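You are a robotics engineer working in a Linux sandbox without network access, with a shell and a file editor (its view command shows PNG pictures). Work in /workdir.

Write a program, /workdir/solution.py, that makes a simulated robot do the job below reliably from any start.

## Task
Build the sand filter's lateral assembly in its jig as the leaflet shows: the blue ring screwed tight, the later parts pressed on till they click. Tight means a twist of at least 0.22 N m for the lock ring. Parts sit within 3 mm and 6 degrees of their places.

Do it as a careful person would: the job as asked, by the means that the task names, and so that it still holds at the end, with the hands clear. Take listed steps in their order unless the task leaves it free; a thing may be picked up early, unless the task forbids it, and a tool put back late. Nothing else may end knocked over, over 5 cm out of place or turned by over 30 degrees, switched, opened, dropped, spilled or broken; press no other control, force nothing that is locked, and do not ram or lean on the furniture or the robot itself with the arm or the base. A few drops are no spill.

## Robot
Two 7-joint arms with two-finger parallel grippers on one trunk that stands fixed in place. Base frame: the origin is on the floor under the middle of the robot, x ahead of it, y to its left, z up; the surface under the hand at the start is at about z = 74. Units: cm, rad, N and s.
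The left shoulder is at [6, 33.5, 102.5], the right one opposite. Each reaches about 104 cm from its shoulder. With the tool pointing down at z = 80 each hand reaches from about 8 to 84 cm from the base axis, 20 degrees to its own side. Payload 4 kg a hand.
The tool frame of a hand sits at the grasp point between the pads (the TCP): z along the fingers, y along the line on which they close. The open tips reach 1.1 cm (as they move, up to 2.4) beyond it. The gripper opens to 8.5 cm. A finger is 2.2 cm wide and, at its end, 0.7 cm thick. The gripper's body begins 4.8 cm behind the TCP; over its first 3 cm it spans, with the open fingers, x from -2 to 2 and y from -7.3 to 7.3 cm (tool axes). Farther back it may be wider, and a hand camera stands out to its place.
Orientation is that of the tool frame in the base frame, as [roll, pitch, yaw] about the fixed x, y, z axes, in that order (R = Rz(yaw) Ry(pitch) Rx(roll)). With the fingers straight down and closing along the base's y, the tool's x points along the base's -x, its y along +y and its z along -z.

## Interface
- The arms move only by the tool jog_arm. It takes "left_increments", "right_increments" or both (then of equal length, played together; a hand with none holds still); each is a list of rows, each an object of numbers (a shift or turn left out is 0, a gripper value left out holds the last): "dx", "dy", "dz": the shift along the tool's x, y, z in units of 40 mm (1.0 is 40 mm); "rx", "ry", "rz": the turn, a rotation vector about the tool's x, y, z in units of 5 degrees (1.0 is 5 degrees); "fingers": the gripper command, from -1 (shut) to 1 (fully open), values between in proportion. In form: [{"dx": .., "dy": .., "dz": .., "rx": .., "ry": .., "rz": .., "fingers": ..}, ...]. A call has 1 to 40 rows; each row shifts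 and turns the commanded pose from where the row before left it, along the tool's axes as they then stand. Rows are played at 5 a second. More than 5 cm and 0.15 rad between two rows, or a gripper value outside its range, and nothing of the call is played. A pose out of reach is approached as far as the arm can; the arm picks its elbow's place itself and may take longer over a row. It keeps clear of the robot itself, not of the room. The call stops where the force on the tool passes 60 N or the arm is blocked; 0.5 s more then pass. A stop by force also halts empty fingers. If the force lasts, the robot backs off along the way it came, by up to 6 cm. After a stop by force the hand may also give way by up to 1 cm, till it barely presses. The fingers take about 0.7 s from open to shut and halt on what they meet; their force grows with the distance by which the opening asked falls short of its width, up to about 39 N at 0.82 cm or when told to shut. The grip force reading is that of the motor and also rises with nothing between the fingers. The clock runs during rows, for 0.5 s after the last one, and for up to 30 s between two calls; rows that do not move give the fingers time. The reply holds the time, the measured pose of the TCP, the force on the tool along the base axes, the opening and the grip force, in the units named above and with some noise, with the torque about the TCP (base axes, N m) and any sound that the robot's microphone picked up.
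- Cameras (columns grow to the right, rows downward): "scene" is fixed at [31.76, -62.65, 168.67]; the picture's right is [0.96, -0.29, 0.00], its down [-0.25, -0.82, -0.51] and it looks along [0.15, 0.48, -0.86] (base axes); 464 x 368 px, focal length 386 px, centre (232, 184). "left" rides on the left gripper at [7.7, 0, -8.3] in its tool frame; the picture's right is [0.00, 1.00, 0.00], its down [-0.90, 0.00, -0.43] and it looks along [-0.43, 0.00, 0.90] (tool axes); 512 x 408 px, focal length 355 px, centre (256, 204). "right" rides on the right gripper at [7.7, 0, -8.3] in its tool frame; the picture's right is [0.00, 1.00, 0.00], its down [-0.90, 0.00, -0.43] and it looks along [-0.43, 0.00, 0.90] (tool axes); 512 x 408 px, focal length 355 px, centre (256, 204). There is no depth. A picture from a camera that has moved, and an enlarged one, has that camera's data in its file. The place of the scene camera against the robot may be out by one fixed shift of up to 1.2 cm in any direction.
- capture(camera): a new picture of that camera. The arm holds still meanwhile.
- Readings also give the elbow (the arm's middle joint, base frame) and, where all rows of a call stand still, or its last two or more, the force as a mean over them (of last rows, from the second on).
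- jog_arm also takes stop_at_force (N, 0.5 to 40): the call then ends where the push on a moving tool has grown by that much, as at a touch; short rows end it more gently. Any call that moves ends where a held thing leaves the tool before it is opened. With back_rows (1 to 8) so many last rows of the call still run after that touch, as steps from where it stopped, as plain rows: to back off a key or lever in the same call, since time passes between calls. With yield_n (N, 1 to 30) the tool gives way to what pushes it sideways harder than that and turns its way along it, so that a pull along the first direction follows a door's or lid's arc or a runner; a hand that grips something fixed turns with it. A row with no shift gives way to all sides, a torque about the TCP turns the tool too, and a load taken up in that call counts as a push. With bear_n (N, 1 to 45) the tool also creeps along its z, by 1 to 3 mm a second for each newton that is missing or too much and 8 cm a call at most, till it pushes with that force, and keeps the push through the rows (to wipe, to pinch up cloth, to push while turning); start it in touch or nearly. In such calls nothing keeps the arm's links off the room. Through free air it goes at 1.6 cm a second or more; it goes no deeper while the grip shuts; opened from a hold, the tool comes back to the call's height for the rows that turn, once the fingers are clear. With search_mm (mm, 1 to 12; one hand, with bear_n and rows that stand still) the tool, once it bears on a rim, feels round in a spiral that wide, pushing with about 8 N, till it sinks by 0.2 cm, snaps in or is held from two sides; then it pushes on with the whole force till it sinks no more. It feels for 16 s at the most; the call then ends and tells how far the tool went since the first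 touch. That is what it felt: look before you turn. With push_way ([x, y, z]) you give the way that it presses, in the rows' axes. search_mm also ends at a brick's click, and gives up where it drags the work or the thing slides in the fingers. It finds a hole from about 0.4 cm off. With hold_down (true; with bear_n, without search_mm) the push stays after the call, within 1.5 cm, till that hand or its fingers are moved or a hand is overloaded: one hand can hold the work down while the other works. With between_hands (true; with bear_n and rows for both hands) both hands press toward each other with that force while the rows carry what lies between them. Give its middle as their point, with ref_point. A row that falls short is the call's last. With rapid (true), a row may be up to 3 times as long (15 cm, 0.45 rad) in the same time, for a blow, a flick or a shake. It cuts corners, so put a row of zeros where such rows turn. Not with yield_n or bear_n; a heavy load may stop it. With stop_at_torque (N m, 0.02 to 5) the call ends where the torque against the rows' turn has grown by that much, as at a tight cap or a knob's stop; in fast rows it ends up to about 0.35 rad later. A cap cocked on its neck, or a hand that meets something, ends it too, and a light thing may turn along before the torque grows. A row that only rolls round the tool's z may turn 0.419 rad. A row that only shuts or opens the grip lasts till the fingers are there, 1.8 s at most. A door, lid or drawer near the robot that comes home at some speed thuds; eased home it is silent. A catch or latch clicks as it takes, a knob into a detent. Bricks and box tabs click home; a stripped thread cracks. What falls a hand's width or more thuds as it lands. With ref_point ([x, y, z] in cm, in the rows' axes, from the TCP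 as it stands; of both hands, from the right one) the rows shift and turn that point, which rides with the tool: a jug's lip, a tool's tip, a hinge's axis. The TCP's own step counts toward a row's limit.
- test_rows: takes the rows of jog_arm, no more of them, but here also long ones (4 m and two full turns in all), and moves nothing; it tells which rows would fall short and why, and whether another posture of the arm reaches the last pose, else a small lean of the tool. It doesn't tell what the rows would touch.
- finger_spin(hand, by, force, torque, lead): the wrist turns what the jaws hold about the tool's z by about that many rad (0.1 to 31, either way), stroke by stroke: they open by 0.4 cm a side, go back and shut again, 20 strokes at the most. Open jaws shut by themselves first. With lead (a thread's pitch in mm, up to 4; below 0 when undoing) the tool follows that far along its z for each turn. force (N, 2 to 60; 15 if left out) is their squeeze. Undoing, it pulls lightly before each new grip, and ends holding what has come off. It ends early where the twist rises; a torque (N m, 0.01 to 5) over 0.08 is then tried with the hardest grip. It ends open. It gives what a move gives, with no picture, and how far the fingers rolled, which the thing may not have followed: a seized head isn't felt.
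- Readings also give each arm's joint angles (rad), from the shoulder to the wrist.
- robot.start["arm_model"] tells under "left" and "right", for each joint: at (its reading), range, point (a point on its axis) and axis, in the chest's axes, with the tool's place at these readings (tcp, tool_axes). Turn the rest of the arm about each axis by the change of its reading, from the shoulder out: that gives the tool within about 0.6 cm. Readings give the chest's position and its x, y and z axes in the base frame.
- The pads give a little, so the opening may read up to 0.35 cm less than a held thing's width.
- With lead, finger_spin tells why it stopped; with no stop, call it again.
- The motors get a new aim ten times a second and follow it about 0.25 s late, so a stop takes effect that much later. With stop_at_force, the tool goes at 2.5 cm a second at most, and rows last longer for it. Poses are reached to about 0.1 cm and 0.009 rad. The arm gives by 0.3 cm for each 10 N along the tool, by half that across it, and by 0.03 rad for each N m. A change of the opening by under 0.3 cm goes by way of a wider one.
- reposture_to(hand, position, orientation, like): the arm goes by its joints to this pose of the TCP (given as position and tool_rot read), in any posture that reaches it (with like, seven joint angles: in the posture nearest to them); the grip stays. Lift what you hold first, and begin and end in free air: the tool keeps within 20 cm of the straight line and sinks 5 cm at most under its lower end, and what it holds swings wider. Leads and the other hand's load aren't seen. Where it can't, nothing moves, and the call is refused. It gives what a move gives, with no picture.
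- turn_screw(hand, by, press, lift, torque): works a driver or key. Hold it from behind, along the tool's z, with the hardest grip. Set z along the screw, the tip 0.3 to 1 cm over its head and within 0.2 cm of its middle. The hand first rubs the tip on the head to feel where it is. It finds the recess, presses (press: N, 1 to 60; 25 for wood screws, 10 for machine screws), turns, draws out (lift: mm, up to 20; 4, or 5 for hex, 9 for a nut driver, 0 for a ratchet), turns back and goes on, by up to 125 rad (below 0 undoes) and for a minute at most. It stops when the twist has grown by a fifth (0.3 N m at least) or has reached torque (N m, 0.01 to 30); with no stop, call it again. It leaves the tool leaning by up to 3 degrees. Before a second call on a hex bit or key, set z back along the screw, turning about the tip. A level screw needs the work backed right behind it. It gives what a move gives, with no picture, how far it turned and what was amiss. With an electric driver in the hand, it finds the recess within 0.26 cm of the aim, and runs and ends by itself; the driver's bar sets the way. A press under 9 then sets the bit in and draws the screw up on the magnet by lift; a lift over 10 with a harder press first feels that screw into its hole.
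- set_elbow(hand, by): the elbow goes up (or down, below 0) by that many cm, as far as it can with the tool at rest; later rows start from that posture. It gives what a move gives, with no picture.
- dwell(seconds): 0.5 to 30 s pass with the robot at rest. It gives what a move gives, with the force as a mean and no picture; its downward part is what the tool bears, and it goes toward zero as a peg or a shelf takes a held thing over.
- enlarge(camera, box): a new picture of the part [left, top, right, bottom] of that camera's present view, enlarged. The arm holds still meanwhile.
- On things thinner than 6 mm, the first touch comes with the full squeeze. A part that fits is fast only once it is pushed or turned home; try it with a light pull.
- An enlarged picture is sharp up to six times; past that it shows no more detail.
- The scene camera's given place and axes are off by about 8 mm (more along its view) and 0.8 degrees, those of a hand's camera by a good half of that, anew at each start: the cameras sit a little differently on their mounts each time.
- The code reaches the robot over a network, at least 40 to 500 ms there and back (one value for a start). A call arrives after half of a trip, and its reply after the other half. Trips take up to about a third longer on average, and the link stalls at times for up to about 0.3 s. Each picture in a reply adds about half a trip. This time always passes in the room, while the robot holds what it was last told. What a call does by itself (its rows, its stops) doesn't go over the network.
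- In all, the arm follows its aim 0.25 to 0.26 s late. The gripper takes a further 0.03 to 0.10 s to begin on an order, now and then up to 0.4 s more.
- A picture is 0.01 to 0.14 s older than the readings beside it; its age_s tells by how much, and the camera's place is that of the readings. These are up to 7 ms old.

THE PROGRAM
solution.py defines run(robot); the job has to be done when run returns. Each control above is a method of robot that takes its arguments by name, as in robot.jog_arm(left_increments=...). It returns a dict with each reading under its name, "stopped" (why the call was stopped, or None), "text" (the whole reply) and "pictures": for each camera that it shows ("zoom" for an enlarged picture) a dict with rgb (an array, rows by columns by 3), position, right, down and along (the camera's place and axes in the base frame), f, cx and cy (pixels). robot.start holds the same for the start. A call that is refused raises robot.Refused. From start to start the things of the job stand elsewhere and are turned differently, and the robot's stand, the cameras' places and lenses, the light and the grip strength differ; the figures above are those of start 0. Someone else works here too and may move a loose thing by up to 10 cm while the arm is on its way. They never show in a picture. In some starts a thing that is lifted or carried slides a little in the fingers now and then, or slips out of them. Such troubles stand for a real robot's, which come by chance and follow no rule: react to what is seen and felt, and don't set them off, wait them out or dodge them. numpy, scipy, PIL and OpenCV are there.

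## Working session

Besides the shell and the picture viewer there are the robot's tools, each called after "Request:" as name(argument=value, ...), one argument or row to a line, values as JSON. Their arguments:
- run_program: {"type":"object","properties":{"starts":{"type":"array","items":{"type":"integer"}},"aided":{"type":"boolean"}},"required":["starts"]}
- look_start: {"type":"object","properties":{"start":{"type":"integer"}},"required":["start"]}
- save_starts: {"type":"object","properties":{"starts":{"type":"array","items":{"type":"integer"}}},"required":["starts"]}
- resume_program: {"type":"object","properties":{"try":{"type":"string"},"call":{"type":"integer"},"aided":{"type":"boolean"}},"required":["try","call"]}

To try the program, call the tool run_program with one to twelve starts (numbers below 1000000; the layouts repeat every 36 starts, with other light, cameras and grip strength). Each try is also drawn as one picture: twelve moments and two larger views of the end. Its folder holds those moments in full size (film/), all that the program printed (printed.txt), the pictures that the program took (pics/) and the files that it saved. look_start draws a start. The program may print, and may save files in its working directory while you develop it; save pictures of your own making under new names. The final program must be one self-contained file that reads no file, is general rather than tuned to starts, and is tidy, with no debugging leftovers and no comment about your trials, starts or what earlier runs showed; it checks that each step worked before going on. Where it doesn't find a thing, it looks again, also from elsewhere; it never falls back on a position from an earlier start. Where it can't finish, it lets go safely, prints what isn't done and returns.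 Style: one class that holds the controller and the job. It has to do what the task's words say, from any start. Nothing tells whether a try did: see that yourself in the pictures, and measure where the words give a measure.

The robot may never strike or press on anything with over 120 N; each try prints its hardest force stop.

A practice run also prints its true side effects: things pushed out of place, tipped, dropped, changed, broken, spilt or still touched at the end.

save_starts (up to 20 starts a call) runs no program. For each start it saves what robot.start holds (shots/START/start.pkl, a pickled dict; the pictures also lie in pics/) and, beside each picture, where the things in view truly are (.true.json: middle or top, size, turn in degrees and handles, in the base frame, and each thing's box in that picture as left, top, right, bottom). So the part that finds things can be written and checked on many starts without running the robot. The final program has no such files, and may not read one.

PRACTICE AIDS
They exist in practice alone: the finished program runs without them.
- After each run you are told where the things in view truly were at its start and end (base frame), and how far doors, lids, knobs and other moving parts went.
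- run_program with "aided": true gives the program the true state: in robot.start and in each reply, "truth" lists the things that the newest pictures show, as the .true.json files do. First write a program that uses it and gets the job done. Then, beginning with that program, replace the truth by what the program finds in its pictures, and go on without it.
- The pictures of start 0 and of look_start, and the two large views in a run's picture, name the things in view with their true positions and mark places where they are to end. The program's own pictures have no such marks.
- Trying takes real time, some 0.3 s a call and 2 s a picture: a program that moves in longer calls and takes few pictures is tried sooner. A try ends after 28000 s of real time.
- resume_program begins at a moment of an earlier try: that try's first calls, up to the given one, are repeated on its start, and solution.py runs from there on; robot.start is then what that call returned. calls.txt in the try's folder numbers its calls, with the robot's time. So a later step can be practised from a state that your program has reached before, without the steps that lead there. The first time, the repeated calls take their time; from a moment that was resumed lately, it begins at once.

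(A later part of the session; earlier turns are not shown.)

```bash
cd /workdir && cat src/f_job.py
```

```text
    # ------------------------------------------------------------ planning

    def effort(self, hand, poses, ground, width):
        """The cost of having the hand at each of the poses, about a part of that width."""
        tilt = angle_between(poses[..., :3, 2], -UP)
        cost = self.strain(hand, poses) + 1.2 * tilt ** 2 + 12 * poses[..., 2, 1] ** 2
        fair = (cost < 25) & (tilt < 1.65) & (abs(poses[..., 2, 1]) < 0.45)
        cost[~fair] += 200
        if fair.any():
            cost[fair] += crowding(ground, poses[fair], width)
        return cost

    def takings(self, hand, part, ground):
        """The tool's poses for each grip and each spin about the part's axis, and their costs."""
        poses = part.pose @ (np.eye(4) if part.kind is COVER else level_spin(part.pose)) @ SPINS @ part.kind.grips[:, None]
        cost = self.effort(hand, poses, ground, part.kind.width) + part.kind.drawbacks[:, None]
        for pose in part.shunned:
            cost += 6 * np.exp(-np.sum((poses - part.pose @ pose) ** 2, axis=(-2, -1)))
        return poses, cost

    def ground_without(self, *parts):
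        return with_parts(self.heights, [part for part in self.loose + self.seated
                                         if all(part is not other for other in parts)])

    def plan(self, part, targets, without=None, hands=SIDE):
        """The cheapest move that brings a part to one of the targets, which are poses on the hub."""
        kind, ground, moves = part.kind, self.ground_without(part, without), []
        others = [other for other in self.loose if other is not part and other is not without]
        for hand in hands:
            takes, take_cost = self.takings(hand, part, ground)
            for target in targets:
                there = Record(kind=kind, pose=self.hub_seen_by[hand] @ target)
                puts = there.pose @ SPINS @ kind.grips[:, None]
                rolling = abs(self.posture(hand, takes)[3][:, :, None] - self.posture(hand, puts)[3][:, None])
                cost = take_cost[:, :, None] + self.effort(hand, puts, ground, kind.width)[:, None] + 0.15 * rolling
                cost += 0.4 * (hand in self.parked) + 0.01 * gap(part.pose, there.pose)
                cost += 30 * any(separation(there, other) < 0.3 for other in others)
                if kind is COVER:
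                    cost += 500 * (1 - np.eye(len(SPINS)))
                which, take, put = np.unravel_index(cost.argmin(), cost.shape)
                moves.append(Record(part=part, hand=hand, target=target, cost=cost.min(), put=puts[which, put],
                                    grip=inverse(part.pose) @ takes[which, take]))
        return min(moves, key=lambda move: move.cost)

    def easiest(self, parts):
        """The part that is best taken first: one with room about it, above all one that lies on the jig."""
        def cost(part):
            ground = self.ground_without(part)
            return min(self.takings(hand, part, ground)[1].min() + 0.6 * (hand in self.parked)
                       for hand in SIDE) - 3 * (gap(part.pose, self.hub) < 19)

        return min(parts, key=cost) if len(parts) > 1 else parts[0]

    def open_seats(self, kind):
        return [seat for seat in kind.seats if all(part.seat is not seat for part in self.seated)]

    def parking(self, part):
        """A few poses on bare table, apart from everything, in which the part can be set down."""
        kind = part.kind
        free = self.bare & (self.ground_without(part).exact < self.table + 0.3)
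        room = cv2.distanceTransform(free.astype(np.uint8), cv2.DIST_L2, 5) * CELL
        spots = np.moveaxis(np.indices(MAP_SHAPE), 0, -1) * CELL + MAP_CORNER
        from_hub, from_part = (np.linalg.norm(spots - pose[:2, 3], axis=-1) for pose in (self.hub, part.pose))
        merit = np.minimum(room, 9) - 0.06 * from_part - 9 * (from_hub < 25) - 9 * (from_hub > WORK_RADIUS - 12)
        merit -= 9 * (from_part < 8) + 0.3 * np.maximum(spots[..., 0] - 72, 0)
        poses, lying = [], np.column_stack([UP, -LEFT, AHEAD])
        for _ in range(3):
            spot = spots[np.unravel_index(merit.argmax(), MAP_SHAPE)]
            merit[np.linalg.norm(spots - spot, axis=-1) < 4] = -np.inf
            if kind not in (LATERAL, TUBE):
                poses.append(pose_of((*spot, self.table + kind.half_length)))
            if kind in (LATERAL, TUBE) or kind in (SCREEN, CUP, STANDPIPE) and part.pose[2, 2] < -0.7:
                poses += [pose_of((*spot, self.table + kind.radius), turn(UP * k * np.pi / 2) @ lying) for k in range(4)]
        return [inverse(self.hub) @ pose for pose in poses]

    def next_move(self, kind):
        """The move that seats a part of that kind, or one that makes this much easier."""
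        part, seats = self.easiest([part for part in self.loose if part.kind is kind]), self.open_seats(kind)
        moves = [self.plan(part, seats)]
        if moves[0].cost > TOUCHING / 2:
            for target in self.parking(part):
                later = Record(kind=kind, pose=self.hub @ target, shunned=[])
                moves.append(self.plan(part, [target]))
                moves[-1].cost += self.plan(later, seats[:2], without=part).cost + 5
            for other in self.loose:
                if other is not part and min(gap(other.pose, part.pose), gap(other.pose, self.hub)) < 22:
                    moves.append(self.plan(other, self.parking(other)))
                    moves[-1].cost += self.plan(part, seats, without=other).cost + 2
        return min(moves, key=lambda move: move.cost)

    # ------------------------------------------------------------ handling

    def observe(self, hand, part):
        """Fits a part anew from where the hand stands; gives how far it has moved, or None if it is gone."""
        before, view = part.pose, self.look_at(hand, part.kind, part.pose)
        tilt = 0.05 if abs(before[2, 2]) < 0.7 else 0.02
        pose, share = track(part.kind, [before], [view], np.array([0.6, 0.6, 0.2, tilt, tilt, 0.15]))
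        if share < LIKELY or likeness(part.kind, pose, [view]) < FAINT:
            return None
        part.pose = pose
        return motion(part.kind, before, pose)

    def take(self, move):
        """Grips a part once it lies still between the fingers, and lifts it."""
        hand, part, kind = move.hand, move.part, move.part.kind
        self.use(hand)
        if not self.travel(hand, backed(part.pose @ move.grip, STANDOFF), kind.width + FINGER_PLAY):
            part.shunned.append(move.grip)
            return False
        for _ in range(4):
            moved = self.observe(hand, part)
            if moved is None:
                self.find_again(part)
            if moved is None or moved > 1.5:
                return False
            self.settle(hand, backed(part.pose @ move.grip, STANDOFF), 0.2)
            if moved < 0.25:
                break
        goal = part.pose @ move.grip
        if self.glide(hand, goal, 0.4, stop_at_force=4):
            self.settle(hand, goal, 0.12)
        if gap(self.tool(hand), goal) < 0.3:
            moved = self.observe(hand, part)
            if moved is not None and moved < 0.6:
                hold = inverse(self.tool(hand)) @ part.pose
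                self.set_fingers(hand, 0)
                if abs(self.width(hand) + 0.1 - kind.width) < 0.4:
                    return self.lift(hand, part, hold)
                self.set_fingers(hand, kind.width + FINGER_PLAY)
        part.shunned.append(move.grip)
        self.glide(hand, backed(self.tool(hand), STANDOFF), 1.0)
        return False

    def lift(self, hand, part, hold):
        part.hand, part.hold = hand, pose_of(hold[:3, 3] * (1, 0, 1), hold[:3, :3])
        self.loose = [other for other in self.loose if other is not part]
        self.held = part
        self.glide(hand, shifted(self.tool(hand), UP * 3), 0.5)
        return True

    def grasps(self, hand):
        return self.width(hand) > 0.45 * self.held.kind.width

    def still_held(self, hand):
        """Tells whether the part is in the fingers; if not, looks for where it has fallen."""
        if self.grasps(hand):
            return True
        part = self.held
        part.pose, self.held = self.tool(hand) @ part.hold, None
        self.find_again(part)
        return False

    def measure_hold(self, hand):
        """Fits the held part in the hand's picture; gives how far it has slid since the last fit."""
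        part, tool = self.held, self.tool(hand)
        kind, before = part.kind, part.hold
        view = self.look_at(hand, kind, tool @ before)
        spread = np.array([0.5, 0.1, 0.5, 0.02, 0.15, 0.05 if kind is COVER else 0.02])
        guesses = [tool @ pose_of(UP * slide, turn(LEFT * swivel)) @ before
                   for slide, swivel in product((0, 1), (0, -0.15, 0.15, -0.4, 0.4))]
        pose, share = track(kind, guesses, [view], spread, tool[:3, :3])
        if share > 2 * FAINT:
            part.hold = inverse(tool) @ pose
            if kind is TUBE:
                part.hold = swivelled_to_end(part.hold, view)
        return motion(kind, before, part.hold)

    def lined_up(self, move):
        """The tool's pose, near the planned one, that puts the held part on its target."""
        target, hold = self.hub_seen_by[move.hand] @ move.target, self.held.hold
        if self.held.kind is not COVER:
            axes = (move.put @ hold)[:3, :3]
            target = pose_of(target[:3, 3], turn(swing(axes[:, 2], target[:3, 2])) @ axes)
        return target @ inverse(hold)

    def lower(self, hand, goal, fitting):
        """Lowers the held part until it bears; a part that is to fit is felt in and pressed home."""
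        kind = self.held.kind
        above = shifted(goal, UP * (0.8 + kind.entry * fitting))
        if not self.glide(hand, above, 0.5, stop_at_force=3):
            return False
        self.settle(hand, above, 0.08)
        self.glide(hand, shifted(goal, -UP * 0.45), 0.25, stop_at_force=3)
        clicked = 'snap' in self.reply['text']
        if fitting and not clicked and (kind.clicks or self.tool(hand)[2, 3] > goal[2, 3] + (0.15 if kind is RING else 0.4)):
            self.play(hand, [self.tool(hand)] * 2, bear_n=20 if kind.clicks else 10, search_mm=4,
                      push_way=(-goal[2, :3]).tolist())
            clicked = 'snap' in self.reply['text']
        return clicked or not (fitting and kind.clicks) and self.tool(hand)[2, 3] < goal[2, 3] + 0.4

    def hover(self, move, rise):
        """Brings the held part over its target, allowing for how it sits in the fingers; tells whether it is there."""
        hand, arrived = move.hand, False
        for _ in range(4):
            if not self.still_held(hand):
                return False
            goal = shifted(self.lined_up(move), rise)
            arrived = self.glide(hand, goal, 1.0) if rows_between(self.tool(hand), goal) < 1 else self.travel(hand, goal)
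            if arrived and self.grasps(hand) and self.measure_hold(hand) < 0.15:
                break
        return self.still_held(hand) and arrived

    def put(self, move):
        """Carries the held part to its target and lets go; tells whether it stays there."""
        hand, kind = move.hand, self.held.kind
        fitting = any(move.target is seat for seat in kind.seats)
        rise = UP * ((7.0 if kind is TUBE else 2.5) + kind.entry * fitting)
        for _ in range(3):
            if not self.hover(move, rise):
                break
            if self.lower(hand, self.lined_up(move), fitting) or not fitting:
                return self.let_go(move.target if fitting else None)
            self.glide(hand, shifted(self.tool(hand), rise), 0.5)
        return False

    def put_away(self):
        """Sets the held part down on bare table or, failing that, gently on whatever is under it."""
        part, hand = self.held, self.held.hand
        part.pose = self.tool(hand) @ part.hold
        ground, moves = self.ground_without(), []
        for target in self.parking(part):
            puts = self.hub_seen_by[hand] @ target @ SPINS[:1 if part.kind is COVER else None] @ inverse(part.hold)
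            cost = self.effort(hand, puts, ground, part.kind.width)
            moves.append(Record(hand=hand, target=target, put=puts[cost.argmin()], cost=cost.min()))
        for move in sorted(moves, key=lambda move: move.cost)[:3]:
            if self.held:
                self.put(move)
        if self.held:
            tool = self.tool(hand)
            self.glide(hand, shifted(tool, UP * (self.table - tool[2, 3])), 0.5, stop_at_force=3)
            self.let_go(None)

    def let_go(self, seat):
        """Opens the fingers and draws back; tells whether the part stays where it was put, be it in a seat."""
        part, hand, self.held = self.held, self.held.hand, None
        part.pose, part.shunned = self.tool(hand) @ part.hold, []
        self.set_fingers(hand, part.kind.width + FINGER_PLAY)
        self.glide(hand, backed(self.tool(hand), STANDOFF), 0.8)
        self.loose.append(part)
        there = self.observe(hand, part) is not None
        if seat is not None:
            clicked_home = part.kind.clicks and gap(part.pose, self.hub @ seat) < 1
            if clicked_home or there and self.sits(part, seat) or (there := self.inspect(part)) and self.sits(part, seat):
                self.count_seated(part, seat)
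                return True
        if not there:
            self.find_again(part)
        return there and seat is None

    def count_seated(self, part, seat):
        part.seat, part.pose = seat, self.hub @ seat
        self.loose = [other for other in self.loose if other is not part]
        self.seated.append(part)

    def sits(self, part, seat):
        error = inverse(self.hub @ seat) @ part.pose
        skew = np.linalg.norm(turn_vector(error[:3, :3])) if part.kind is COVER else angle_between(error[:3, 2], UP)
        return np.linalg.norm(error[:3, 3]) < 0.35 and skew < 0.08

    def tighten(self, ring):
        """Screws the ring down until the twist is reached; tells whether it then sits at the thread's end."""
        ground = self.ground_without(ring)
        upright = RING.grips[RING.drawbacks.argmin()]
        poses = {hand: self.hub_seen_by[hand] @ ring.seat @ SPINS @ upright for hand in SIDE}
        costs = {hand: self.effort(hand, poses[hand], ground, RING.width) + abs(self.posture(hand, poses[hand])[3])
                 + 0.5 * (hand in self.parked) for hand in SIDE}
        hand = min(SIDE, key=lambda hand: costs[hand].min())
        top, end = poses[hand][costs[hand].argmin()], shifted(ring.seat, -UP * THREAD_LENGTH)
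        self.use(hand)
        for _ in range(4):
            left = np.clip(ring.pose[2, 3] - (self.hub @ end)[2, 3], 0, THREAD_LENGTH)
            goal = shifted(top, UP * (left - THREAD_LENGTH))
            self.travel(hand, backed(goal, STANDOFF), RING.width + FINGER_PLAY)
            self.glide(hand, goal, 0.4, stop_at_force=4)
            rolled, tight = 0, False
            while not tight and rolled < 20 * np.pi * left / THREAD_PITCH_MM + 4:
                self.reply = self.robot.finger_spin(hand=hand, by=8, force=20, torque=TIGHT_TORQUE, lead=THREAD_PITCH_MM)
                rolled, tight = rolled + 8, 'rose to the torque' in self.reply['text']
            ring.pose = shifted(ring.pose, UP * (self.tool(hand)[2, 3] - goal[2, 3]))
            self.glide(hand, backed(self.tool(hand), STANDOFF), 0.8, opening=RING.width + FINGER_PLAY)
            if self.inspect(ring) and tight and self.sits(ring, end):
                return True
            self.use(hand)
        return False

    # ------------------------------------------------------------ the job

    def search(self, kind):
        """Looks for a missing part all over the table; if that fails, moves a fallen standpipe that may hide it."""
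        self.map_all(self.survey())
        for part in self.loose:
            if self.missing(kind) and part.kind is STANDPIPE and abs(part.pose[2, 2]) < 0.7:
                return self.carry_out(self.plan(part, self.parking(part)))

    def carry_out(self, move):
        if self.take(move) and not self.put(move) and self.held:
            self.put_away()

    def advance(self, kind):
        """Does one thing toward seating the parts of that kind: finds one, clears the way for it or seats it."""
        parts = [part for part in self.loose if part.kind is kind]
        for part, seat in product(parts, self.open_seats(kind)):
            if not kind.clicks and self.sits(part, seat):
                return self.count_seated(part, seat)
        return self.carry_out(self.next_move(kind)) if parts else self.search(kind)

    def review(self, kind):
        """Looks the seated parts of that kind over; those no longer in their places count as loose again."""
        views = self.look_around(self.hub[:3, 3], JIG_RADIUS)
        for part in [part for part in self.seated if part.kind is kind]:
            part.pose, score = refine(kind, part.pose, views)
            if not (score > LIKELY and self.sits(part, part.seat) or self.inspect(part) and self.sits(part, part.seat)):
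                self.seated = [other for other in self.seated if other is not part]
                self.find_again(part)

    def build(self):
        """Does the leaflet's steps in their order, each only when the one before it is done."""
        if not self.get_bearings():
            return
        for kind in KINDS:
            for _ in range(2 * len(kind.seats) + PATIENCE):
                if self.open_seats(kind):
                    self.advance(kind)
                    if kind is LATERAL and not self.open_seats(kind):
                        self.review(kind)
            if self.open_seats(kind) or kind is RING and not self.tighten(self.seated[-1]):
                return
            self.done.append(kind.name)

    def run(self):
        try:
            self.build()
        except (self.robot.Refused, ValueError, cv2.error) as trouble:
            print('The work had to stop:', trouble)
        with suppress(self.robot.Refused, ValueError, cv2.error):
            if self.held:
                self.put_away()
            for hand in SIDE:
                self.park(hand)
        undone = [kind.name for kind in KINDS if kind.name not in self.done]
        print('Not done: ' + ', '.join(undone) if undone else 'The assembly is complete.')


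def run(robot):
    Assembler(robot).run()
```

```bash
cd /workdir && cat src/e_control.py
```

```text
# ---------------------------------------------------------------- the robot at work

SPINS = np.array([spun(angle) for angle in np.arange(48) * np.pi / 24])
STANDOFF = 4.5          # from a grip to where the hand stands to look at the part
PATIENCE = 8            # setbacks that one step of the leaflet may meet


class Assembler:
    """Moves the arms, keeps what is known about the table and builds the assembly."""

    def __init__(self, robot):
        self.robot, self.reply = robot, robot.start
        self.shoulder, self.lens, self.mount, self.tint, self.optics = {}, {}, {}, {}, {}
        for hand in SIDE:
            picture = robot.start['pictures'][hand]
            self.shoulder[hand] = np.add(robot.start['chest position'], robot.start['arm_model'][hand]['point'][1])
            self.lens[hand] = inverse(self.tool(hand)) @ camera_pose(picture)
            self.optics[hand] = picture
            self.mount[hand] = np.eye(4)
            self.tint[hand] = table_tint([picture['rgb']])
        self.hub, self.hub_seen_by = None, {}
        self.table = 74.0
        self.heights, self.bare = np.full(MAP_SHAPE, self.table + TALLEST, np.float32), None
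        self.loose, self.seated, self.held = [], [], None
        self.parked, self.surveys, self.done = set(), 0, []

    # ------------------------------------------------------------ the arms

    def tool(self, hand):
        axes = Rotation.from_euler('xyz', self.reply[hand + '_tool_rot']).as_matrix()
        return pose_of(self.reply[hand + '_position'], axes)

    def width(self, hand):
        return self.reply[hand + '_gripper_width']

    def posture(self, hand, poses):
        """With the elbow up: the wrist's distance from the shoulder, the forearm's twist, the bend and the roll."""
        camera, side, fingers, point = np.moveaxis(poses[..., :3, :], -1, 0)
        reach = point - WRIST * fingers - self.shoulder[hand]
        distance = np.linalg.norm(reach, axis=-1)
        across = unit(np.cross(UP, reach))
        cosine = np.clip((distance ** 2 + FOREARM ** 2 - UPPER_ARM ** 2) / (2 * distance * FOREARM), -1, 1)[..., None]
        forearm = unit(cosine * reach - np.sqrt(1 - cosine ** 2) * np.cross(reach, across))
        hinge = np.cross(forearm, fingers)
        twist = angle_between(hinge, across)
        sense = np.where(twist < 2.2, 1, -1)
        outward = np.cross(fingers, hinge)
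        return (distance, twist, sense * angle_between(forearm, fingers),
                np.arctan2(sense * dot(outward, side), sense * dot(outward, camera)))

    def strain(self, hand, poses):
        """Nothing in an easy posture, about 1 at the edge of the arm's range and steeply more past it."""
        distance, twist, bend, roll = self.posture(hand, poses)
        from_other = poses[..., :2, 3] - self.shoulder[OTHER[hand]][:2]
        room = np.minimum(*(np.linalg.norm(from_other - back * poses[..., :2, 2], axis=-1) for back in (0, WRIST)))
        excess = np.array([(distance - 66) / 6, (32 - distance) / 6, (twist - 0.9) / 0.9, (bend - 1.55) / 0.35,
                           (0.65 - bend) / 0.4, (abs(roll) - 2.1) / 0.6, (38 - room) / 10])
        return np.sum(np.maximum(excess, 0) ** 2 + 60 * np.maximum(excess - 1, 0), axis=0)

    def eased(self, hand, pose):
        """The pose, leaned out or in about the TCP as far as the arm's range demands."""
        leans = np.linspace(-0.9, 0.9, 181)
        poses = np.repeat(pose[None], len(leans), axis=0)
        poses[:, :3, :3] = turn(np.outer(leans, unit(np.cross(pose[:3, 3] - self.shoulder[hand], UP)))) @ pose[:3, :3]
        distance, _, bend, _ = self.posture(hand, poses)
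        excess = np.maximum([(distance - 72) / 20, (26 - distance) / 20, bend - 1.88], 0).sum(axis=0)
        return poses[np.argmin(100 * excess + abs(leans))]

    def route(self, hand, start, goal, step=4.0):
        """Poses along a straight line, turning the way round that the wrist's range allows."""
        (azimuth, lean), (last_azimuth, last_lean) = azimuth_and_lean(start), azimuth_and_lean(goal)
        shift, sweep = goal[:3, 3] - start[:3, 3], wrap(last_azimuth - azimuth)

        def between(share):
            return pose_of(start[:3, 3] + share * shift,
                           tool_axes(azimuth + share * sweep, lean + share * (last_lean - lean)))

        if abs(sweep) + np.linalg.norm(last_lean - lean) + np.hypot(*shift[:2]) / 30 > 0.4:
            rolls = np.unwrap(self.posture(hand, np.array([between(share) for share in np.linspace(0, 1, 16)]))[3])
            roll = -SIDE[hand] * self.reply[hand + '_joint angles'][6]
            roll += wrap(rolls[0] - roll) + rolls[-1] - rolls[0]
            sweep -= 2 * np.pi * round(roll / (2 * np.pi))
        turning = abs(sweep) + np.linalg.norm(last_lean - lean)
        count = int(np.ceil(max(np.linalg.norm(shift) / step, turning / 0.14, 1)))
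        return [between(share) for share in np.arange(1, count + 1) / count]

    def play(self, hand, poses, opening=None, **options):
        """Leads the tool through the poses; tells whether it went all the way."""
        while poses:
            rows, last = [], self.tool(hand)
            poses = list(subdivided(last, poses))
            for pose in poses[:40]:
                step, last = inverse(last) @ pose, pose
                values = np.concatenate([step[:3, 3] / 4, np.degrees(turn_vector(step[:3, :3])) / 5])
                rows.append(dict(zip(('dx', 'dy', 'dz', 'rx', 'ry', 'rz'), values.round(6).tolist())))
            if opening is not None:
                rows[0]['fingers'] = float(min(opening / 4.25 - 1, 1))
            self.reply, poses = self.robot.jog_arm(**{hand + '_increments': rows}, **options), poses[40:]
            if self.reply['stopped'] or rows_between(last, self.tool(hand)) > 0.4:
                return False
        return True

    def glide(self, hand, goal, step=4.0, **options):
        return self.play(hand, self.route(hand, self.tool(hand), goal, step) + [goal], **options)

    def settle(self, hand, goal, tolerance=0.1):
        """Takes up the play in the joints: nudges the tool until it stands at a goal close by."""
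        for _ in range(3):
            error = inverse(goal) @ self.tool(hand)
            if np.hypot(gap(goal, self.tool(hand)), 6 * np.linalg.norm(turn_vector(error[:3, :3]))) > tolerance:
                self.glide(hand, goal, 1.0)

    def set_fingers(self, hand, opening):
        self.play(hand, [self.tool(hand)] * 2, opening)

    def way(self, hand, goal, opening):
        """Poses up, across and down to the goal that clear everything; a held part is kept low where it can be."""
        points = box_points(hand_boxes(max(self.width(hand), opening or 0)), 2.0)
        if self.held:
            corner = self.held.kind.points.max(axis=0)
            points = np.vstack([points, carry(self.held.hold, box_points([(-corner, corner)], 1.5))])
        ground = np.maximum(with_parts(self.heights, self.loose + self.seated).wide, self.table + 3) + 2.5
        start = self.tool(hand)
        across = [start] + self.route(hand, start, pose_of((*goal[:2, 3], start[2, 3]), goal[:3, :3]), 2.0)
        heights = np.full(len(across), -np.inf)
        heights[0], heights[-1] = start[2, 3], goal[2, 3]
        steps = np.arange(len(across))
        sag = abs(steps[:, None] - steps) * (3.0 if self.held else 0.0)
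        poses = np.array(across)
        for _ in range(3):
            heights = np.max(np.maximum(heights, poses[:, 2, 3] + sinking(ground, poses, points).max(axis=1)) - sag, axis=1)
            poses = np.array([self.eased(hand, pose_of((*pose[:2, 3], height), pose[:3, :3]))
                              for pose, height in zip(across, heights)])
        up = self.route(hand, start, pose_of(poses[0, :3, 3], start[:3, :3]), 3.0)
        down = self.route(hand, pose_of(poses[-1, :3, 3], goal[:3, :3]), goal, 3.0)
        return [self.eased(hand, pose) for pose in up] + thinned(poses) + [self.eased(hand, pose) for pose in down]

    def travel(self, hand, goal, opening=None):
        """Brings the tool to the goal over whatever is in between; tells whether it got there."""
        for _ in range(2):
            if self.play(hand, self.way(hand, goal, opening) + [goal] * 2, opening):
                return True
            if self.reply['stopped']:
                break
            self.untangle(hand)
        return False

    def untangle(self, hand):
        """Lifts the tool clear and takes the arm back to the posture that it began with."""
        tool = self.tool(hand)
        lifted = self.route(hand, tool, shifted(tool, UP * max(self.table + 44 - tool[2, 3], 0)))
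        self.play(hand, [self.eased(hand, pose) for pose in lifted])
        start = self.robot.start
        if self.tool(hand)[2, 3] > self.table + 35:
            with suppress(self.robot.Refused):
                self.reply = self.robot.reposture_to(
                    hand=hand, position=[*start[hand + '_position'][:2], self.table + 48],
                    orientation=start[hand + '_tool_rot'], like=start[hand + '_joint angles'])

    def park(self, hand):
        if hand not in self.parked:
            point = self.shoulder[hand] + np.array([32, 22 * SIDE[hand], 12])
            self.travel(hand, pose_of(point, tool_axes(SIDE[hand] * 0.6, np.zeros(3))))
            self.parked.add(hand)

    def use(self, hand):
        """Gives the hand the whole table to itself."""
        self.park(OTHER[hand])
        self.parked.discard(hand)

    # ------------------------------------------------------------ looking

    def look(self, hand, point=None, radius=None):
        """A view through the hand's camera; with a point, enlarged to what lies within radius of it."""
        if point is None:
            picture = self.robot.capture(camera=hand)['pictures'][hand]
        else:
            optics = self.optics[hand]
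            seen = carry(inverse(self.tool(hand) @ self.lens[hand] @ self.mount[hand]), point)
            half = np.array([optics['cx'], optics['cy']])
            span = half * np.clip(radius / seen[2] * optics['f'] / half[1], 0.2, 1)
            middle = np.clip(half + optics['f'] * seen[:2] / seen[2], span, 2 * half - span)
            box = np.round(np.concatenate([middle - span, middle + span])).astype(int).tolist()
            picture = self.robot.enlarge(camera=hand, box=box)['pictures']['zoom']
        return make_view(picture, self.mount[hand], self.tint[hand], self.tool(hand), self.width(hand))

    def look_at(self, hand, kind, pose):
        return self.look(hand, pose[:3, 3], max(kind.half_length, kind.radius) + 3)

    def vantage(self, hand, point, distance, roll=0.0, lean=0.0, sway=0.0, aside=0.0):
        """An easy pose from which the camera sees the point, aside cm off the middle of its picture."""
        heading = bearing(point - self.shoulder[hand])
        target = carry(self.lens[hand], np.array([aside, -0.1 * distance, distance]))
        poses = []
        for outward in np.arange(-0.3, 0.8, 0.1):
            axes = tool_axes(heading + roll, outward * level(heading - np.pi / 2) + sway * level(heading))
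            pose = pose_of(point - axes @ target, axes)
            poses.append((self.strain(hand, pose) + 2 * (outward - lean) ** 2, pose))
        return self.eased(hand, min(poses, key=lambda entry: entry[0])[1])

    def look_around(self, point, radius=None):
        """Views of a point from two sides by the better placed hand, enlarged if a radius is given."""
        poses = {hand: np.array([self.vantage(hand, point, 46, 0, 0.4, sway) for sway in (-0.3, 0.3)]) for hand in SIDE}
        hand = min(SIDE, key=lambda hand: self.strain(hand, poses[hand]).sum() + 0.7 * (hand in self.parked)
                   - 0.03 * SIDE[hand] * point[1])
        self.use(hand)
        views = []
        for pose in poses[hand]:
            self.travel(hand, pose, 8.5)
            views.append(self.look(hand, point, radius) if radius else self.look(hand))
        return views

    def survey(self):
        """Views of the whole table, each time from somewhat different places."""
        sway, views = (0, 0.2, -0.2)[self.surveys % 3], []
        self.surveys += 1
        for hand in SIDE:
            self.use(hand)
            for x, y, lean in ((45, 43, 0.15), (46, 13, 0.15), (71, 11, 0.45), (70, 40, 0.45)):
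                self.travel(hand, self.vantage(hand, np.array([x, SIDE[hand] * y, self.table]), 54, 0, lean, sway), 8.5)
                views.append(self.look(hand))
                views[-1].hand = hand
        return views

    def calibrate_hand(self, hand, jig, extra):
        """Finds the hub and the true mounting of the hand's camera; tells whether the views agree on them."""
        guess, views = pose_of(jig + UP * (HUB_HEIGHT - JIG_HEIGHT)), []
        self.use(hand)
        for distance, roll, lean, sway, aside in ((37, 0, 0.7, 0, 0), (48, -0.9, 0.1, 0, -10), (38, -1.9, 0.2, 0.4, 0),
                                                  (34, 0, 0, 0, 0), (38, 1.9, 0.2, -0.4, 0), (48, 0.9, 0.1, 0, 10)):
            self.travel(hand, self.vantage(hand, guess[:3, 3], distance + 4 * extra, roll, lean, sway + 0.1 * extra, aside))
            views.append(self.look(hand, guess[:3, 3], 9.5))
        hub, mount, share = calibrate(views, guess)
        if share > LIKELY:
            self.hub_seen_by[hand], self.mount[hand] = hub, mount
        return share > LIKELY

    def inspect(self, part):
        """Measures a part anew in enlarged views from two sides; tells whether it is what it seemed."""
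        kind = part.kind
        views = self.look_around(part.pose[:3, 3], max(kind.half_length, kind.radius) + 3)
        part.pose, score = refine_any_way(kind, part.pose, views)
        return score > LIKELY

    def take_stock(self, views):
        """Brings the list of loose parts up to date with the views."""
        def still_there(part):
            seen = showing(views, part.pose)
            return len(seen) < 2 or refine(part.kind, part.pose, seen)[1] > 0.6 * part.score

        self.loose = [part for part in self.loose if still_there(part)]
        for kind in reversed(KINDS):
            for part in detect(kind, views, self.hub, self.loose + self.seated) if self.missing(kind) else ():
                known = self.loose + self.seated
                if self.missing(kind) and distinct(part, known):
                    if part.score > CERTAIN or self.inspect(part) and distinct(part, known):
                        self.loose.append(part)

    def missing(self, kind):
        return len(kind.seats) > sum(part.kind is kind for part in self.loose + self.seated)

    def map_all(self, views):
        self.take_stock(views)
        self.heights, self.bare = map_table(views, self.hub, self.loose + self.seated)

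    def find_again(self, part):
        """Looks about the place where a part was last seen, and then everywhere."""
        self.loose = [other for other in self.loose if other is not part]
        count = sum(other.kind is part.kind for other in self.loose)
        self.take_stock(self.look_around(np.append(part.pose[:2, 3], self.table + 3)))
        if sum(other.kind is part.kind for other in self.loose) <= count:
            self.map_all(self.survey())

    def get_bearings(self):
        """Finds the jig, calibrates both cameras on the hub and maps the table."""
        for _ in range(3):
            views = self.survey()
            jig = find_jig(views, self.table)
            if jig is not None:
                break
        else:
            return False
        for hand in reversed(SIDE):
            if not any(self.calibrate_hand(hand, jig, extra) for extra in range(3)):
                return False
        for view in views:
            view.camera = view.camera @ self.mount[view.hand]
        self.hub = self.hub_seen_by['left']
        self.table = self.hub[2, 3] - HUB_HEIGHT
        self.map_all(views)
        return True
```

```bash
cd /workdir && cat src/c_vision.py src/d_search.py
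```

```text
# ---------------------------------------------------------------- pictures

def camera_pose(picture):
    axes = np.column_stack([picture[name] for name in ('right', 'down', 'along')])
    return pose_of(picture['position'], Rotation.from_matrix(axes).as_matrix())


def make_view(picture, mount, tint, tool, opening):
    """A hand camera's picture with all that measuring in it takes; mount corrects the camera's pose."""
    rgb = np.asarray(picture['rgb'])
    return Record(rgb=rgb, soft=8 * np.log(cv2.GaussianBlur(rgb.astype(np.float32), (0, 0), 0.8) + 40),
                  masks=colour_masks(rgb, tint), camera=camera_pose(picture) @ mount, focal=picture['f'],
                  centre=np.array([picture['cx'], picture['cy']]) - 0.5, tool=tool, opening=opening, tint=tint)


def project(view, points):
    seen = (points - view.camera[:3, 3]) @ view.camera[:3, :3]
    return view.centre + view.focal * seen[..., :2] / np.maximum(seen[..., 2:], 0.5)


def at_height(view, pixels, height):
    """Where the rays through these pixels meet a level plane."""
    flat = (np.asarray(pixels, float) - view.centre) / view.focal
    rays = np.concatenate([flat, np.ones_like(flat[..., :1])], axis=-1) @ view.camera[:3, :3].T
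    return view.camera[:3, 3] + rays * (height - view.camera[2, 3]) / rays[..., 2:]


def sample(image, pixels, outside=0.0):
    return map_coordinates(image, [pixels[..., 1], pixels[..., 0]], float, order=1, cval=outside)


def disc(radius):
    return cv2.getStructuringElement(cv2.MORPH_ELLIPSE, (2 * radius + 1,) * 2)


def pixels_per_cm(view, point):
    return view.focal / max((point - view.camera[:3, 3]) @ view.camera[:3, 2], 3.0)


def tints(rgb):
    """Red and blue against green as logarithms, and the brightness, for each pixel."""
    soft = cv2.GaussianBlur(rgb.astype(np.float32), (0, 0), 0.7) + 4
    return np.log(soft[..., 0] / soft[..., 1]), np.log(soft[..., 2] / soft[..., 1]), soft.mean(axis=2)


def table_tint(pictures):
    """The commonest beige in these pictures of one camera: the white balance for it."""
    red, blue, light = (np.concatenate([x.ravel() for x in band]) for band in zip(*map(tints, pictures)))
    beige = (abs(red - 0.07) < 0.13) & (abs(blue + 0.15) < 0.11) & (light > 60) & (light < 225)
    tint = np.array([0.07, -0.15])
    for radius in (1.0, 0.08, 0.04, 0.03):
        near = beige & (np.hypot(red - tint[0], blue - tint[1]) < radius)
        if near.any():
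            tint = np.array([np.median(red[near]), np.median(blue[near])])
    return tint


def colour_masks(rgb, tint):
    """Sorts the pixels by colour, judged against the table's tint and brightness."""
    red, blue, light = tints(rgb)
    red, blue = red - tint[0], blue - tint[1]
    table = (abs(red + 0.4 * blue) < 0.055) & (abs(blue) < 0.07)
    green = (red < -0.3) & (blue > 0.03) & (blue < 0.33)
    known = np.concatenate([light[table], light[green] / 0.7])
    light = light / np.median(known if known.size > 2000 else light)
    lit = light > 0.14
    masks = {'green': green & lit,
             'wood': (red > 0.04) & (red < 0.3) & (blue < -0.05) & (blue > -0.36) & lit,
             'white': (abs(red + 0.07) < 0.085) & (blue > 0.07) & (blue < 0.24) & (light > 0.85),
             'grey': (red < -0.07) & (red > -0.27) & (blue > 0.17) & (blue < 0.38) & (light > 0.55) & (light < 1.3),
             'blue': (red < -0.25) & (blue > 0.42) & lit,
             'red': (red > 0.38) & (abs(blue - 0.06) < 0.2) & lit,
             'orange': (red > np.where(rgb[..., 0] > 244, 0.16, 0.3)) & (blue < -0.08) & lit,
             'yellow': (abs(red) < 0.22) & (blue < -0.3) & lit,
             'black': (light < 0.43) | (light < 0.68) & (blue > 0.08) & (red > -0.3),
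             'table': table & (light > 0.6) & (light < 1.3)}
    mint = (red < -0.15) & (red > -0.32) & (blue > 0.02) & (blue < 0.16)
    masks['ground'] = table & (light < 1.35) | green | mint | masks['black'] | masks['wood']
    return {name: mask.astype(np.uint8) for name, mask in masks.items()}


def visible(view, points):
    """Which points lie inside the picture and not behind the camera's own fingers."""
    pixels = project(view, points)
    inside = np.all((pixels > 3) & (pixels < np.array(view.rgb.shape[1::-1]) - 4), axis=-1)
    to_tool = inverse(view.tool)
    eye = carry(to_tool, view.camera[:3, 3])
    rays = carry(to_tool, points) - eye
    cuts = (hand_boxes(view.opening)[:8, :, None] - eye) / np.where(rays == 0, 1e-9, rays)
    enter, leave = cuts.min(axis=1).max(axis=-1), cuts.max(axis=1).min(axis=-1)
    return inside & ~np.any((enter < leave) & (enter > 0) & (enter < 0.97), axis=0)


def hulls(kind, pose, view):
    """For each piece of a part, the corners of its outline in the picture and on the part."""
    found = []
    for body in kind.pieces:
        pixels = project(view, carry(pose, body.points))
        order = cv2.convexHull(pixels.astype(np.float32), returnPoints=False).ravel()
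        found.append((pixels[order], body.points[order], body.colour))
    return found


def silhouette(view, polygons):
    mask = np.zeros(view.rgb.shape[:2], np.uint8)
    for polygon in polygons:
        cv2.fillPoly(mask, [np.round(polygon * 16).astype(np.int32)], 1, shift=4)
    return mask


def edges(kind, pose, view, spacing=4.0):
    """Points along the edges that a part shows: (on the part, normal in the picture, colour inside)."""
    loops = hulls(kind, pose, view)
    covered = silhouette(view, [pixels for pixels, _, _ in loops])
    for rim in kind.rims:
        points = carry(pose, rim)
        if unit(view.camera[:3, 3] - points[0]) @ unit(np.cross(points[1] - points[0], points[2] - points[1])) > 0.2:
            loops.append((project(view, points), rim, None))
    found = []
    for pixels, corners, colour in loops:
        steps = np.roll(pixels, -1, axis=0) - pixels
        lengths = np.linalg.norm(steps, axis=1) + 1e-9
        points, sides = resample(corners, lengths, np.clip(lengths.sum() / 24, 1.0, spacing))
        normals = (steps[:, ::-1] * [1, -1] / lengths[:, None])[sides]
        keep = visible(view, carry(pose, points))
        if colour:
            keep &= sample(covered, project(view, carry(pose, points)) + 2.0 * normals) == 0
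        if keep.any():
            found.append((points[keep], normals[keep], colour))
    return found


def edge_offsets(view, pixels, normals, colour, reach):
    """How far along its normal the likeliest edge lies from each pixel, and whether there is one."""
    step = max(0.5, reach / 16)
    offsets = np.arange(-round(reach / step) - 4, round(reach / step) + 5) * step
    spots = (pixels[:, None] + offsets[None, :, None] * normals[:, None]).astype(np.float32)
    profile = cv2.remap(view.soft, spots[..., 0], spots[..., 1], cv2.INTER_LINEAR, borderMode=cv2.BORDER_REPLICATE)
    slope = np.linalg.norm(profile[:, 5:-3] - profile[:, 3:-5], axis=2)
    merit = np.sqrt(slope) * np.exp(-0.6 * (offsets[4:-4] / reach) ** 2)
    if colour:
        mask = sample(view.masks[colour], spots)
        merit *= 0.3 + np.maximum(mask[:, :-8] + mask[:, 1:-7] - mask[:, 8:] - mask[:, 7:-1], 0) / 2
    peak = (slope[:, 1:-1] >= slope[:, :-2]) & (slope[:, 1:-1] > np.maximum(slope[:, 2:], 0.22))
    rows, best = np.arange(len(pixels)), np.argmax(merit[:, 1:-1] * peak, axis=1) + 1
    before, top, after = (slope[rows, best + k] for k in (-1, 0, 1))
    fine = np.clip(0.5 * (before - after) / np.minimum(before - 2 * top + after, -1e-6), -0.5, 0.5)
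    return offsets[best + 4] + fine * step, peak[rows, best - 1]


def edge_equations(kind, pose, view, reach):
    """A row for each edge point found, and the count of those sought.

    A row holds the point's offset in cm, then its derivatives by the part's motion, by the
    camera's motion and by the blur that makes an outline seem to swell or shrink.
    """
    scale = pixels_per_cm(view, pose[:3, 3])
    axes, equations, sought = view.camera[:3, :3], [np.zeros((0, 14))], 0
    for points, normals, colour in edges(kind, pose, view):
        points = carry(pose, points)
        offsets, found = edge_offsets(view, project(view, points), normals, colour, max(reach * scale, 2.0))
        seen = (points - view.camera[:3, 3]) @ axes
        slant = -np.sum(normals * seen[:, :2], axis=1) / seen[:, 2]
        slope = np.column_stack([normals, slant]) * view.focal / seen[:, 2:]
        in_base = slope @ axes.T
        rows = np.column_stack([offsets, in_base, np.cross(points - pose[:3, 3], in_base),
                                -slope, np.cross(slope, seen), np.full(len(points), bool(colour))])
        equations.append(rows[found] / scale)
        sought += len(points)
    return np.vstack(equations), sought


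def fit(kind, pose, views, spread, reaches, frame=np.eye(3), lens=0.0):
    """Moves a part's pose until its edges lie on those in the views.

    spread is the doubt about the given pose: three shifts and three turns in the axes of frame.
    With lens > 0 the camera's mounting is fitted too, and the views are corrected in place.
    """
    doubt = np.concatenate([spread, np.repeat([0.5, 0.01], 3) * lens, [0.5]]) + 1e-6
    basis = np.eye(13)
    basis[:3, :3] = basis[3:6, 3:6] = frame
    total = np.zeros(13)
    for reach in reaches:
        blocks = [edge_equations(kind, pose, view, reach)[0] for view in views]
        counts = [len(rows) for rows in blocks]
        noise = np.repeat([max(reach / 4, 0.5 / pixels_per_cm(view, pose[:3, 3])) for view in views], counts)
        weight = np.repeat([min(1, 25 / (count + 1)) for count in counts], counts) / noise ** 2
        offsets, slopes = np.vstack(blocks)[:, 0], np.vstack(blocks)[:, 1:] @ basis
        change = np.zeros(13)
        for slack in (4, 2, 1.5, 1.5, 1.5):
            trust = weight / (1 + ((offsets - slopes @ change) / (slack * noise)) ** 2) ** 2
            change = np.linalg.solve(slopes.T * trust @ slopes + np.diag(doubt ** -2.0),
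                                     slopes.T @ (trust * offsets) - total / doubt ** 2)
        total[:12] += change[:12]
        pose = pose_of(pose[:3, 3] + frame @ change[:3], turn(frame @ change[3:6]) @ pose[:3, :3])
        for view in views if lens else ():
            view.camera = view.camera @ pose_of(change[6:9], turn(change[9:12]))
    return pose


def support(kind, pose, views):
    """The share of a part's edges that the views show where the pose puts them."""
    hits = sought = 0
    for view in views:
        rows, count = edge_equations(kind, pose, view, 0.1)
        hits += np.sum(abs(rows[:, 0]) < max(0.05, 0.8 / pixels_per_cm(view, pose[:3, 3])))
        sought += count
    return hits / max(sought, 30)


def track(kind, guesses, views, spread, frame=np.eye(3)):
    """The best of a narrow and a wide fit from each guess in turn, until one is convincing, and its support."""
    best, most = guesses[0], 0
    for guess in guesses:
        for reaches in ((0.2, 0.15, 0.1, 0.08), (0.8, 0.5, 0.3, 0.2, 0.12, 0.08)):
            pose = fit(kind, guess, views, spread, reaches, frame)
            share = support(kind, pose, views)
            if share > most + 0.02:
                best, most = pose, share
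        if most > 0.75:
            break
    return best, most


def swivelled_to_end(hold, view):
    """A hold on the thin tube, swivelled in the fingers until its free end lies where the yellow ends in the view."""
    middle, end = project(view, carry(view.tool @ hold, np.outer((0, -TUBE.half_length), UP)))
    along, steps = unit(end - middle), np.arange(-20, 150, 0.25)
    line = middle + np.outer(steps, along)
    blue = np.min([sample(tints(view.rgb)[1], line + aside * along[::-1] * (1, -1)) for aside in (-2, 0, 2)], axis=0)
    yellow = blue < view.tint[1] - 0.08
    last = np.argmin(yellow)
    if not (yellow[0] and visible(view, carry(view.tool @ hold, -UP[None] * (TUBE.half_length + 1)))[0]):
        return hold
    holds = [pose_of(axes=turn(LEFT * angle)) @ hold for angle in np.arange(-0.2, 0.2, 0.003)]
    lengths = np.array([np.max((project(view, carry(view.tool @ other, TUBE.points)) - middle) @ along) for other in holds])
    return holds[np.argmin(abs(lengths - steps[last]))] if lengths.min() < steps[last] < lengths.max() else hold


# ---------------------------------------------------------------- finding things

FAINT, LIKELY, CERTAIN = 0.2, 0.55, 0.85        # grades of likeness
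WORK_RADIUS, FARTHEST = 68, 98                  # parts are sought so far from the hub and so far ahead


def find_jig(views, table):
    """The middle of the green disc, or None."""
    x, y = np.meshgrid(np.arange(10, 110, 0.5), np.arange(-70, 70, 0.5), indexing='ij')
    spots = np.column_stack([x.ravel(), y.ravel(), np.full(x.size, table + JIG_HEIGHT)])
    green, seen = np.zeros(x.size), np.zeros(x.size)
    for view in views:
        shown = visible(view, spots)
        green += shown * sample(view.masks['green'], project(view, spots))
        seen += shown
    radius = np.hypot(*np.mgrid[-40:41, -40:41]) / 2
    pattern = ((radius > 7) & (radius < JIG_RADIUS)) * 1.0 - ((radius > JIG_RADIUS) & (radius < JIG_RADIUS + 3))
    match = cv2.filter2D((green / np.maximum(seen, 1)).reshape(x.shape), -1, pattern / np.sum(pattern > 0))
    return spots[match.argmax()] if match.max() > 0.5 else None


def match_hub(view, pose):
    """How well the hub's lit top faces match the picture, and the pixel of its middle where they do."""
    size = 12 / pixels_per_cm(view, pose[:3, 3])
    picture = cv2.resize(view.rgb[..., 0], None, fx=size, fy=size, interpolation=cv2.INTER_AREA)
    middle = project(view, pose[:3, 3])
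    faces = np.zeros((161, 161), np.uint8)
    cv2.fillPoly(faces, [np.round(16 * ((project(view, carry(pose, rim)) - middle) * size + 80)).astype(np.int32)
                         for rim in HUB.rims], 255, cv2.LINE_AA, 4)
    picture, faces = (cv2.GaussianBlur(image.astype(np.float32), (0, 0), 1) for image in (picture, faces))
    _, score, _, corner = cv2.minMaxLoc(cv2.matchTemplate(picture, faces, cv2.TM_CCOEFF_NORMED))
    return score, (np.array(corner) + 80.5) / size - 0.5


def calibrate(views, guess):
    """Fits the hub and the camera's mounting to views of the hub from several sides.

    Returns the hub's pose, the correction of the camera's pose and the share of edges found.
    """
    turned = [guess @ spun(angle) for angle in np.radians(np.arange(0, 45, 5))]
    hub = max(turned, key=lambda pose: sum(match_hub(view, pose)[0] for view in views))
    pixels = [match_hub(view, hub)[1] for view in views]
    cameras = [view.camera for view in views]

    def misfit(change):
        for view, camera in zip(views, cameras):
            view.camera = camera @ pose_of(change[3:6], turn(change[6:]))
        errors = [(project(view, hub[:3, 3] + change[:3]) - pixel) / pixels_per_cm(view, hub[:3, 3])
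                  for view, pixel in zip(views, pixels)]
        return np.concatenate([np.ravel(errors) / 0.06, change / np.repeat([3, 0.5, 0.01], 3)])

    change = least_squares(misfit, np.zeros(9), loss='soft_l1').x
    misfit(change)
    hub = fit(HUB, shifted(hub, change[:3]), views, np.array([0.5, 0.5, 0.5, 0.002, 0.002, 0.1]),
                     reaches=(0.3, 0.3, 0.2, 0.2, 0.12, 0.08, 0.08), lens=1.0)
    turned = [hub @ spun(k * np.pi / 4) for k in range(8)]
    hub = max(turned, key=lambda pose: support(Record(pieces=[], rims=HUB.rims[2:4]), pose, views))
    return hub, inverse(cameras[0]) @ views[0].camera, support(HUB, hub, views)


def rests(kind, table):
    """Poses in which a part can rest on the table; the two ways round of a lying one count as one."""
    poses = []
    if kind is not LATERAL:
        poses += [pose_of(UP * (table + kind.half_length), turn(UP * spin))
                  for spin in (np.radians([0, 15, 30]) if kind is COVER else [0])]
    if kind.half_length > 0.8 * kind.radius:
        count = int(np.clip(6 * kind.half_length, 6, 36))
        poses += [pose_of(UP * (table + kind.radius), turn(swing(UP, level(np.pi * k / count)))) for k in range(count)]
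    return poses


def variants(kind, pose):
    """The poses in which a part has much the same outline as in this one."""
    if kind is COVER:
        return [pose @ spun(k * np.pi / 4) for k in range(8)]
    poses = [pose, pose @ FLIP] if pose[2, 2] < 0.7 or kind in (CUP, STANDPIPE) else [pose]
    if kind is TUBE:
        poses = [other @ pose_of(UP * slide) for other in poses for slide in (0, -1, 1)]
    return poses


def outline_pattern(kind, pose, view, size):
    """Weights about the part's middle: for its colour just inside its outline, against it just outside."""
    middle = project(view, pose[:3, 3])
    loops = [(pixels - middle) * size for pixels, _, _ in hulls(kind, pose, view)]
    half = np.ceil(abs(np.vstack(loops)).max(axis=0)).astype(int) + 4
    body = np.zeros(2 * half[::-1] + 1, np.uint8)
    for loop in loops:
        cv2.fillPoly(body, [np.round((loop + half) * 16).astype(np.int32)], 1, shift=4)
    inner, outer = body - cv2.erode(body, disc(3)), cv2.dilate(body, disc(3)) - body
    return (inner / inner.sum() - outer / outer.sum()).astype(np.float32)


def outline_map(kind, view, poses):
    """For each pixel, how well the part's outline fits with its middle there, and in which of the poses."""
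    size = 6 * (view.camera[2, 3] - poses[0][2, 3]) / view.focal
    mask = cv2.resize(view.masks[kind.colour].astype(np.float32), None, fx=size, fy=size, interpolation=cv2.INTER_AREA)
    best, which = np.zeros_like(mask), np.zeros(mask.shape, int)
    _, _, blobs, middles = cv2.connectedComponentsWithStats(cv2.dilate((mask > 0.4).astype(np.uint8), disc(2)))
    for (left, top, width, height, area), middle in zip(blobs[1:], middles[1:]):
        if area < 36 * kind.radius * kind.half_length + 30:
            continue
        window = np.s_[max(top - 3, 0):top + height + 3, max(left - 3, 0):left + width + 3]
        for number, pose in enumerate(poses):
            there = pose_of(at_height(view, (middle + 0.5) / size - 0.5, pose[2, 3]), pose[:3, :3])
            if 8 < gap(there, view.camera) < 3 * (view.camera[2, 3] - pose[2, 3]):
                score = cv2.filter2D(mask[window], -1, outline_pattern(kind, there, view, size),
                                     borderType=cv2.BORDER_CONSTANT)
                which[window][score > best[window]] = number
                best[window] = np.maximum(best[window], score)
    full = view.rgb.shape[1::-1]
    return cv2.resize(best, full), cv2.resize(which.astype(np.uint8), full, interpolation=cv2.INTER_NEAREST)


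def sightings(kind, views, table):
    """Rough poses, the likeliest first, where several views agree on the part's outline."""
    poses = rests(kind, table)
    maps = [outline_map(kind, view, poses) for view in views]
    loose = [cv2.dilate(score, disc(2)) for score, _ in maps]
    found = []
    for view, (score, which) in zip(views, maps):
        for row, column in np.argwhere((score > 0.3) & (score == cv2.dilate(score, disc(5)))):
            rest, rises = poses[which[row, column]], np.arange(0, 9, 0.3)
            ray = np.array([at_height(view, (column, row), rest[2, 3] + rise) for rise in rises])
            shown = np.array([visible(other, ray) for other in views])
            votes = np.array([sample(image, project(other, ray)) for other, image in zip(views, loose)])
            merit = (votes * shown).sum(axis=0) / (shown.sum(axis=0) + 0.3) - 0.02 * rises
            found.append((merit.max() + 0.2 * score[row, column], pose_of(ray[merit.argmax()], rest[:3, :3])))
    kept = []
    for merit, pose in sorted(found, key=lambda entry: -entry[0]):
        if merit > 0.3 and all(gap(pose, other) > 1.2 or abs(pose[:3, 2] @ other[:3, 2]) < 0.9 for other in kept):
            kept.append(pose)
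    return kept


def likeness(kind, pose, views):
    """From 0 to 1: how far the views show the part's edges and colours where the pose puts them."""
    tinted = []
    for colour in {body.colour for body in kind.pieces}:
        shares = []
        for view in views:
            for points, normals, _ in (edge for edge in edges(kind, pose, view) if edge[2] == colour):
                pixels = project(view, carry(pose, points))
                step = normals * max(0.25 * pixels_per_cm(view, pose[:3, 3]), 2)
                shares.append(sample(view.masks[colour], pixels - step) - sample(view.masks[colour], pixels + step))
        share = np.mean(np.concatenate(shares)) if shares else 0.0
        tinted.append(min(share / 0.6, 1) if colour == kind.colour else 0.75 + 0.25 * np.clip(share / 0.3, 0, 1))
    return support(kind, pose, views) * np.prod(tinted)


def refine(kind, pose, views, tilt=None):
    """The pose near a rough one, either way round, that suits the views best, and its likeness."""
    tilt = tilt or (0.15 if pose[2, 2] < 0.7 else 0.02)
    spread = np.array([1, 1, 0.7, tilt, tilt, 0.2])
    pose = fit(kind, pose, views, spread, (0.9, 0.6, 0.4, 0.25))
    tried = [fit(kind, other, views, spread / 2, (0.3, 0.15, 0.1)) for other in variants(kind, pose)]
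    return max(((other, likeness(kind, other, views)) for other in tried), key=lambda entry: entry[1])


def refine_any_way(kind, pose, views):
    """Like refine, but a stubby part that doesn't match is tried in every attitude."""
    found = [refine(kind, pose, views)]
    if found[0][1] < 0.75 and kind.half_length < 2 * kind.radius:
        for number in range(24):
            height = 1 - number / 12
            axis = np.sqrt(1 - height ** 2) * level(2.4 * number) + height * UP
            found.append(refine(kind, pose_of(pose[:3, 3], turn(swing(UP, axis))), views, 0.3))
    return max(found, key=lambda entry: entry[1])


def spine(part):
    length = max(part.kind.half_length - part.kind.radius, 0)
    return carry(part.pose, np.outer(np.linspace(-length, length, 15), UP))


def motion(kind, before, after):
    """How far the farthest-moved point of a part goes from one pose to another."""
    return np.linalg.norm(carry(after, kind.points) - carry(before, kind.points), axis=1).max()


def separation(part, other):
    """Roughly the free space between two parts; below zero they overlap."""
    return np.linalg.norm(spine(part)[:, None] - spine(other), axis=2).min() - part.kind.radius - other.kind.radius


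def showing(views, pose):
    return [view for view in views if visible(view, pose[None, :3, 3])[0]]


def distinct(part, others):
    return all(separation(part, other) > -1.2 for other in others if other.kind.colour == part.kind.colour)


def detect(kind, views, hub, known):
    """What might be parts of that kind about the hub, besides the known parts; the likeliest first."""
    found = []
    rough = [pose for pose in sightings(kind, views, hub[2, 3] - HUB_HEIGHT)
             if gap(pose, hub) < WORK_RADIUS and pose[0, 3] < FARTHEST]
    for pose in rough[:6 + 3 * len(kind.seats)]:
        part, seen = Record(kind=kind, pose=pose, shunned=[]), showing(views, pose)
        if seen and distinct(part, known + [other for other in found if other.score > CERTAIN]):
            part.pose, score = refine(kind, pose, seen)
            part.score = score if len(seen) > 1 else min(score, CERTAIN)
            found.append(part)
    return sorted((part for part in found if part.score > FAINT), key=lambda part: -part.score)
```

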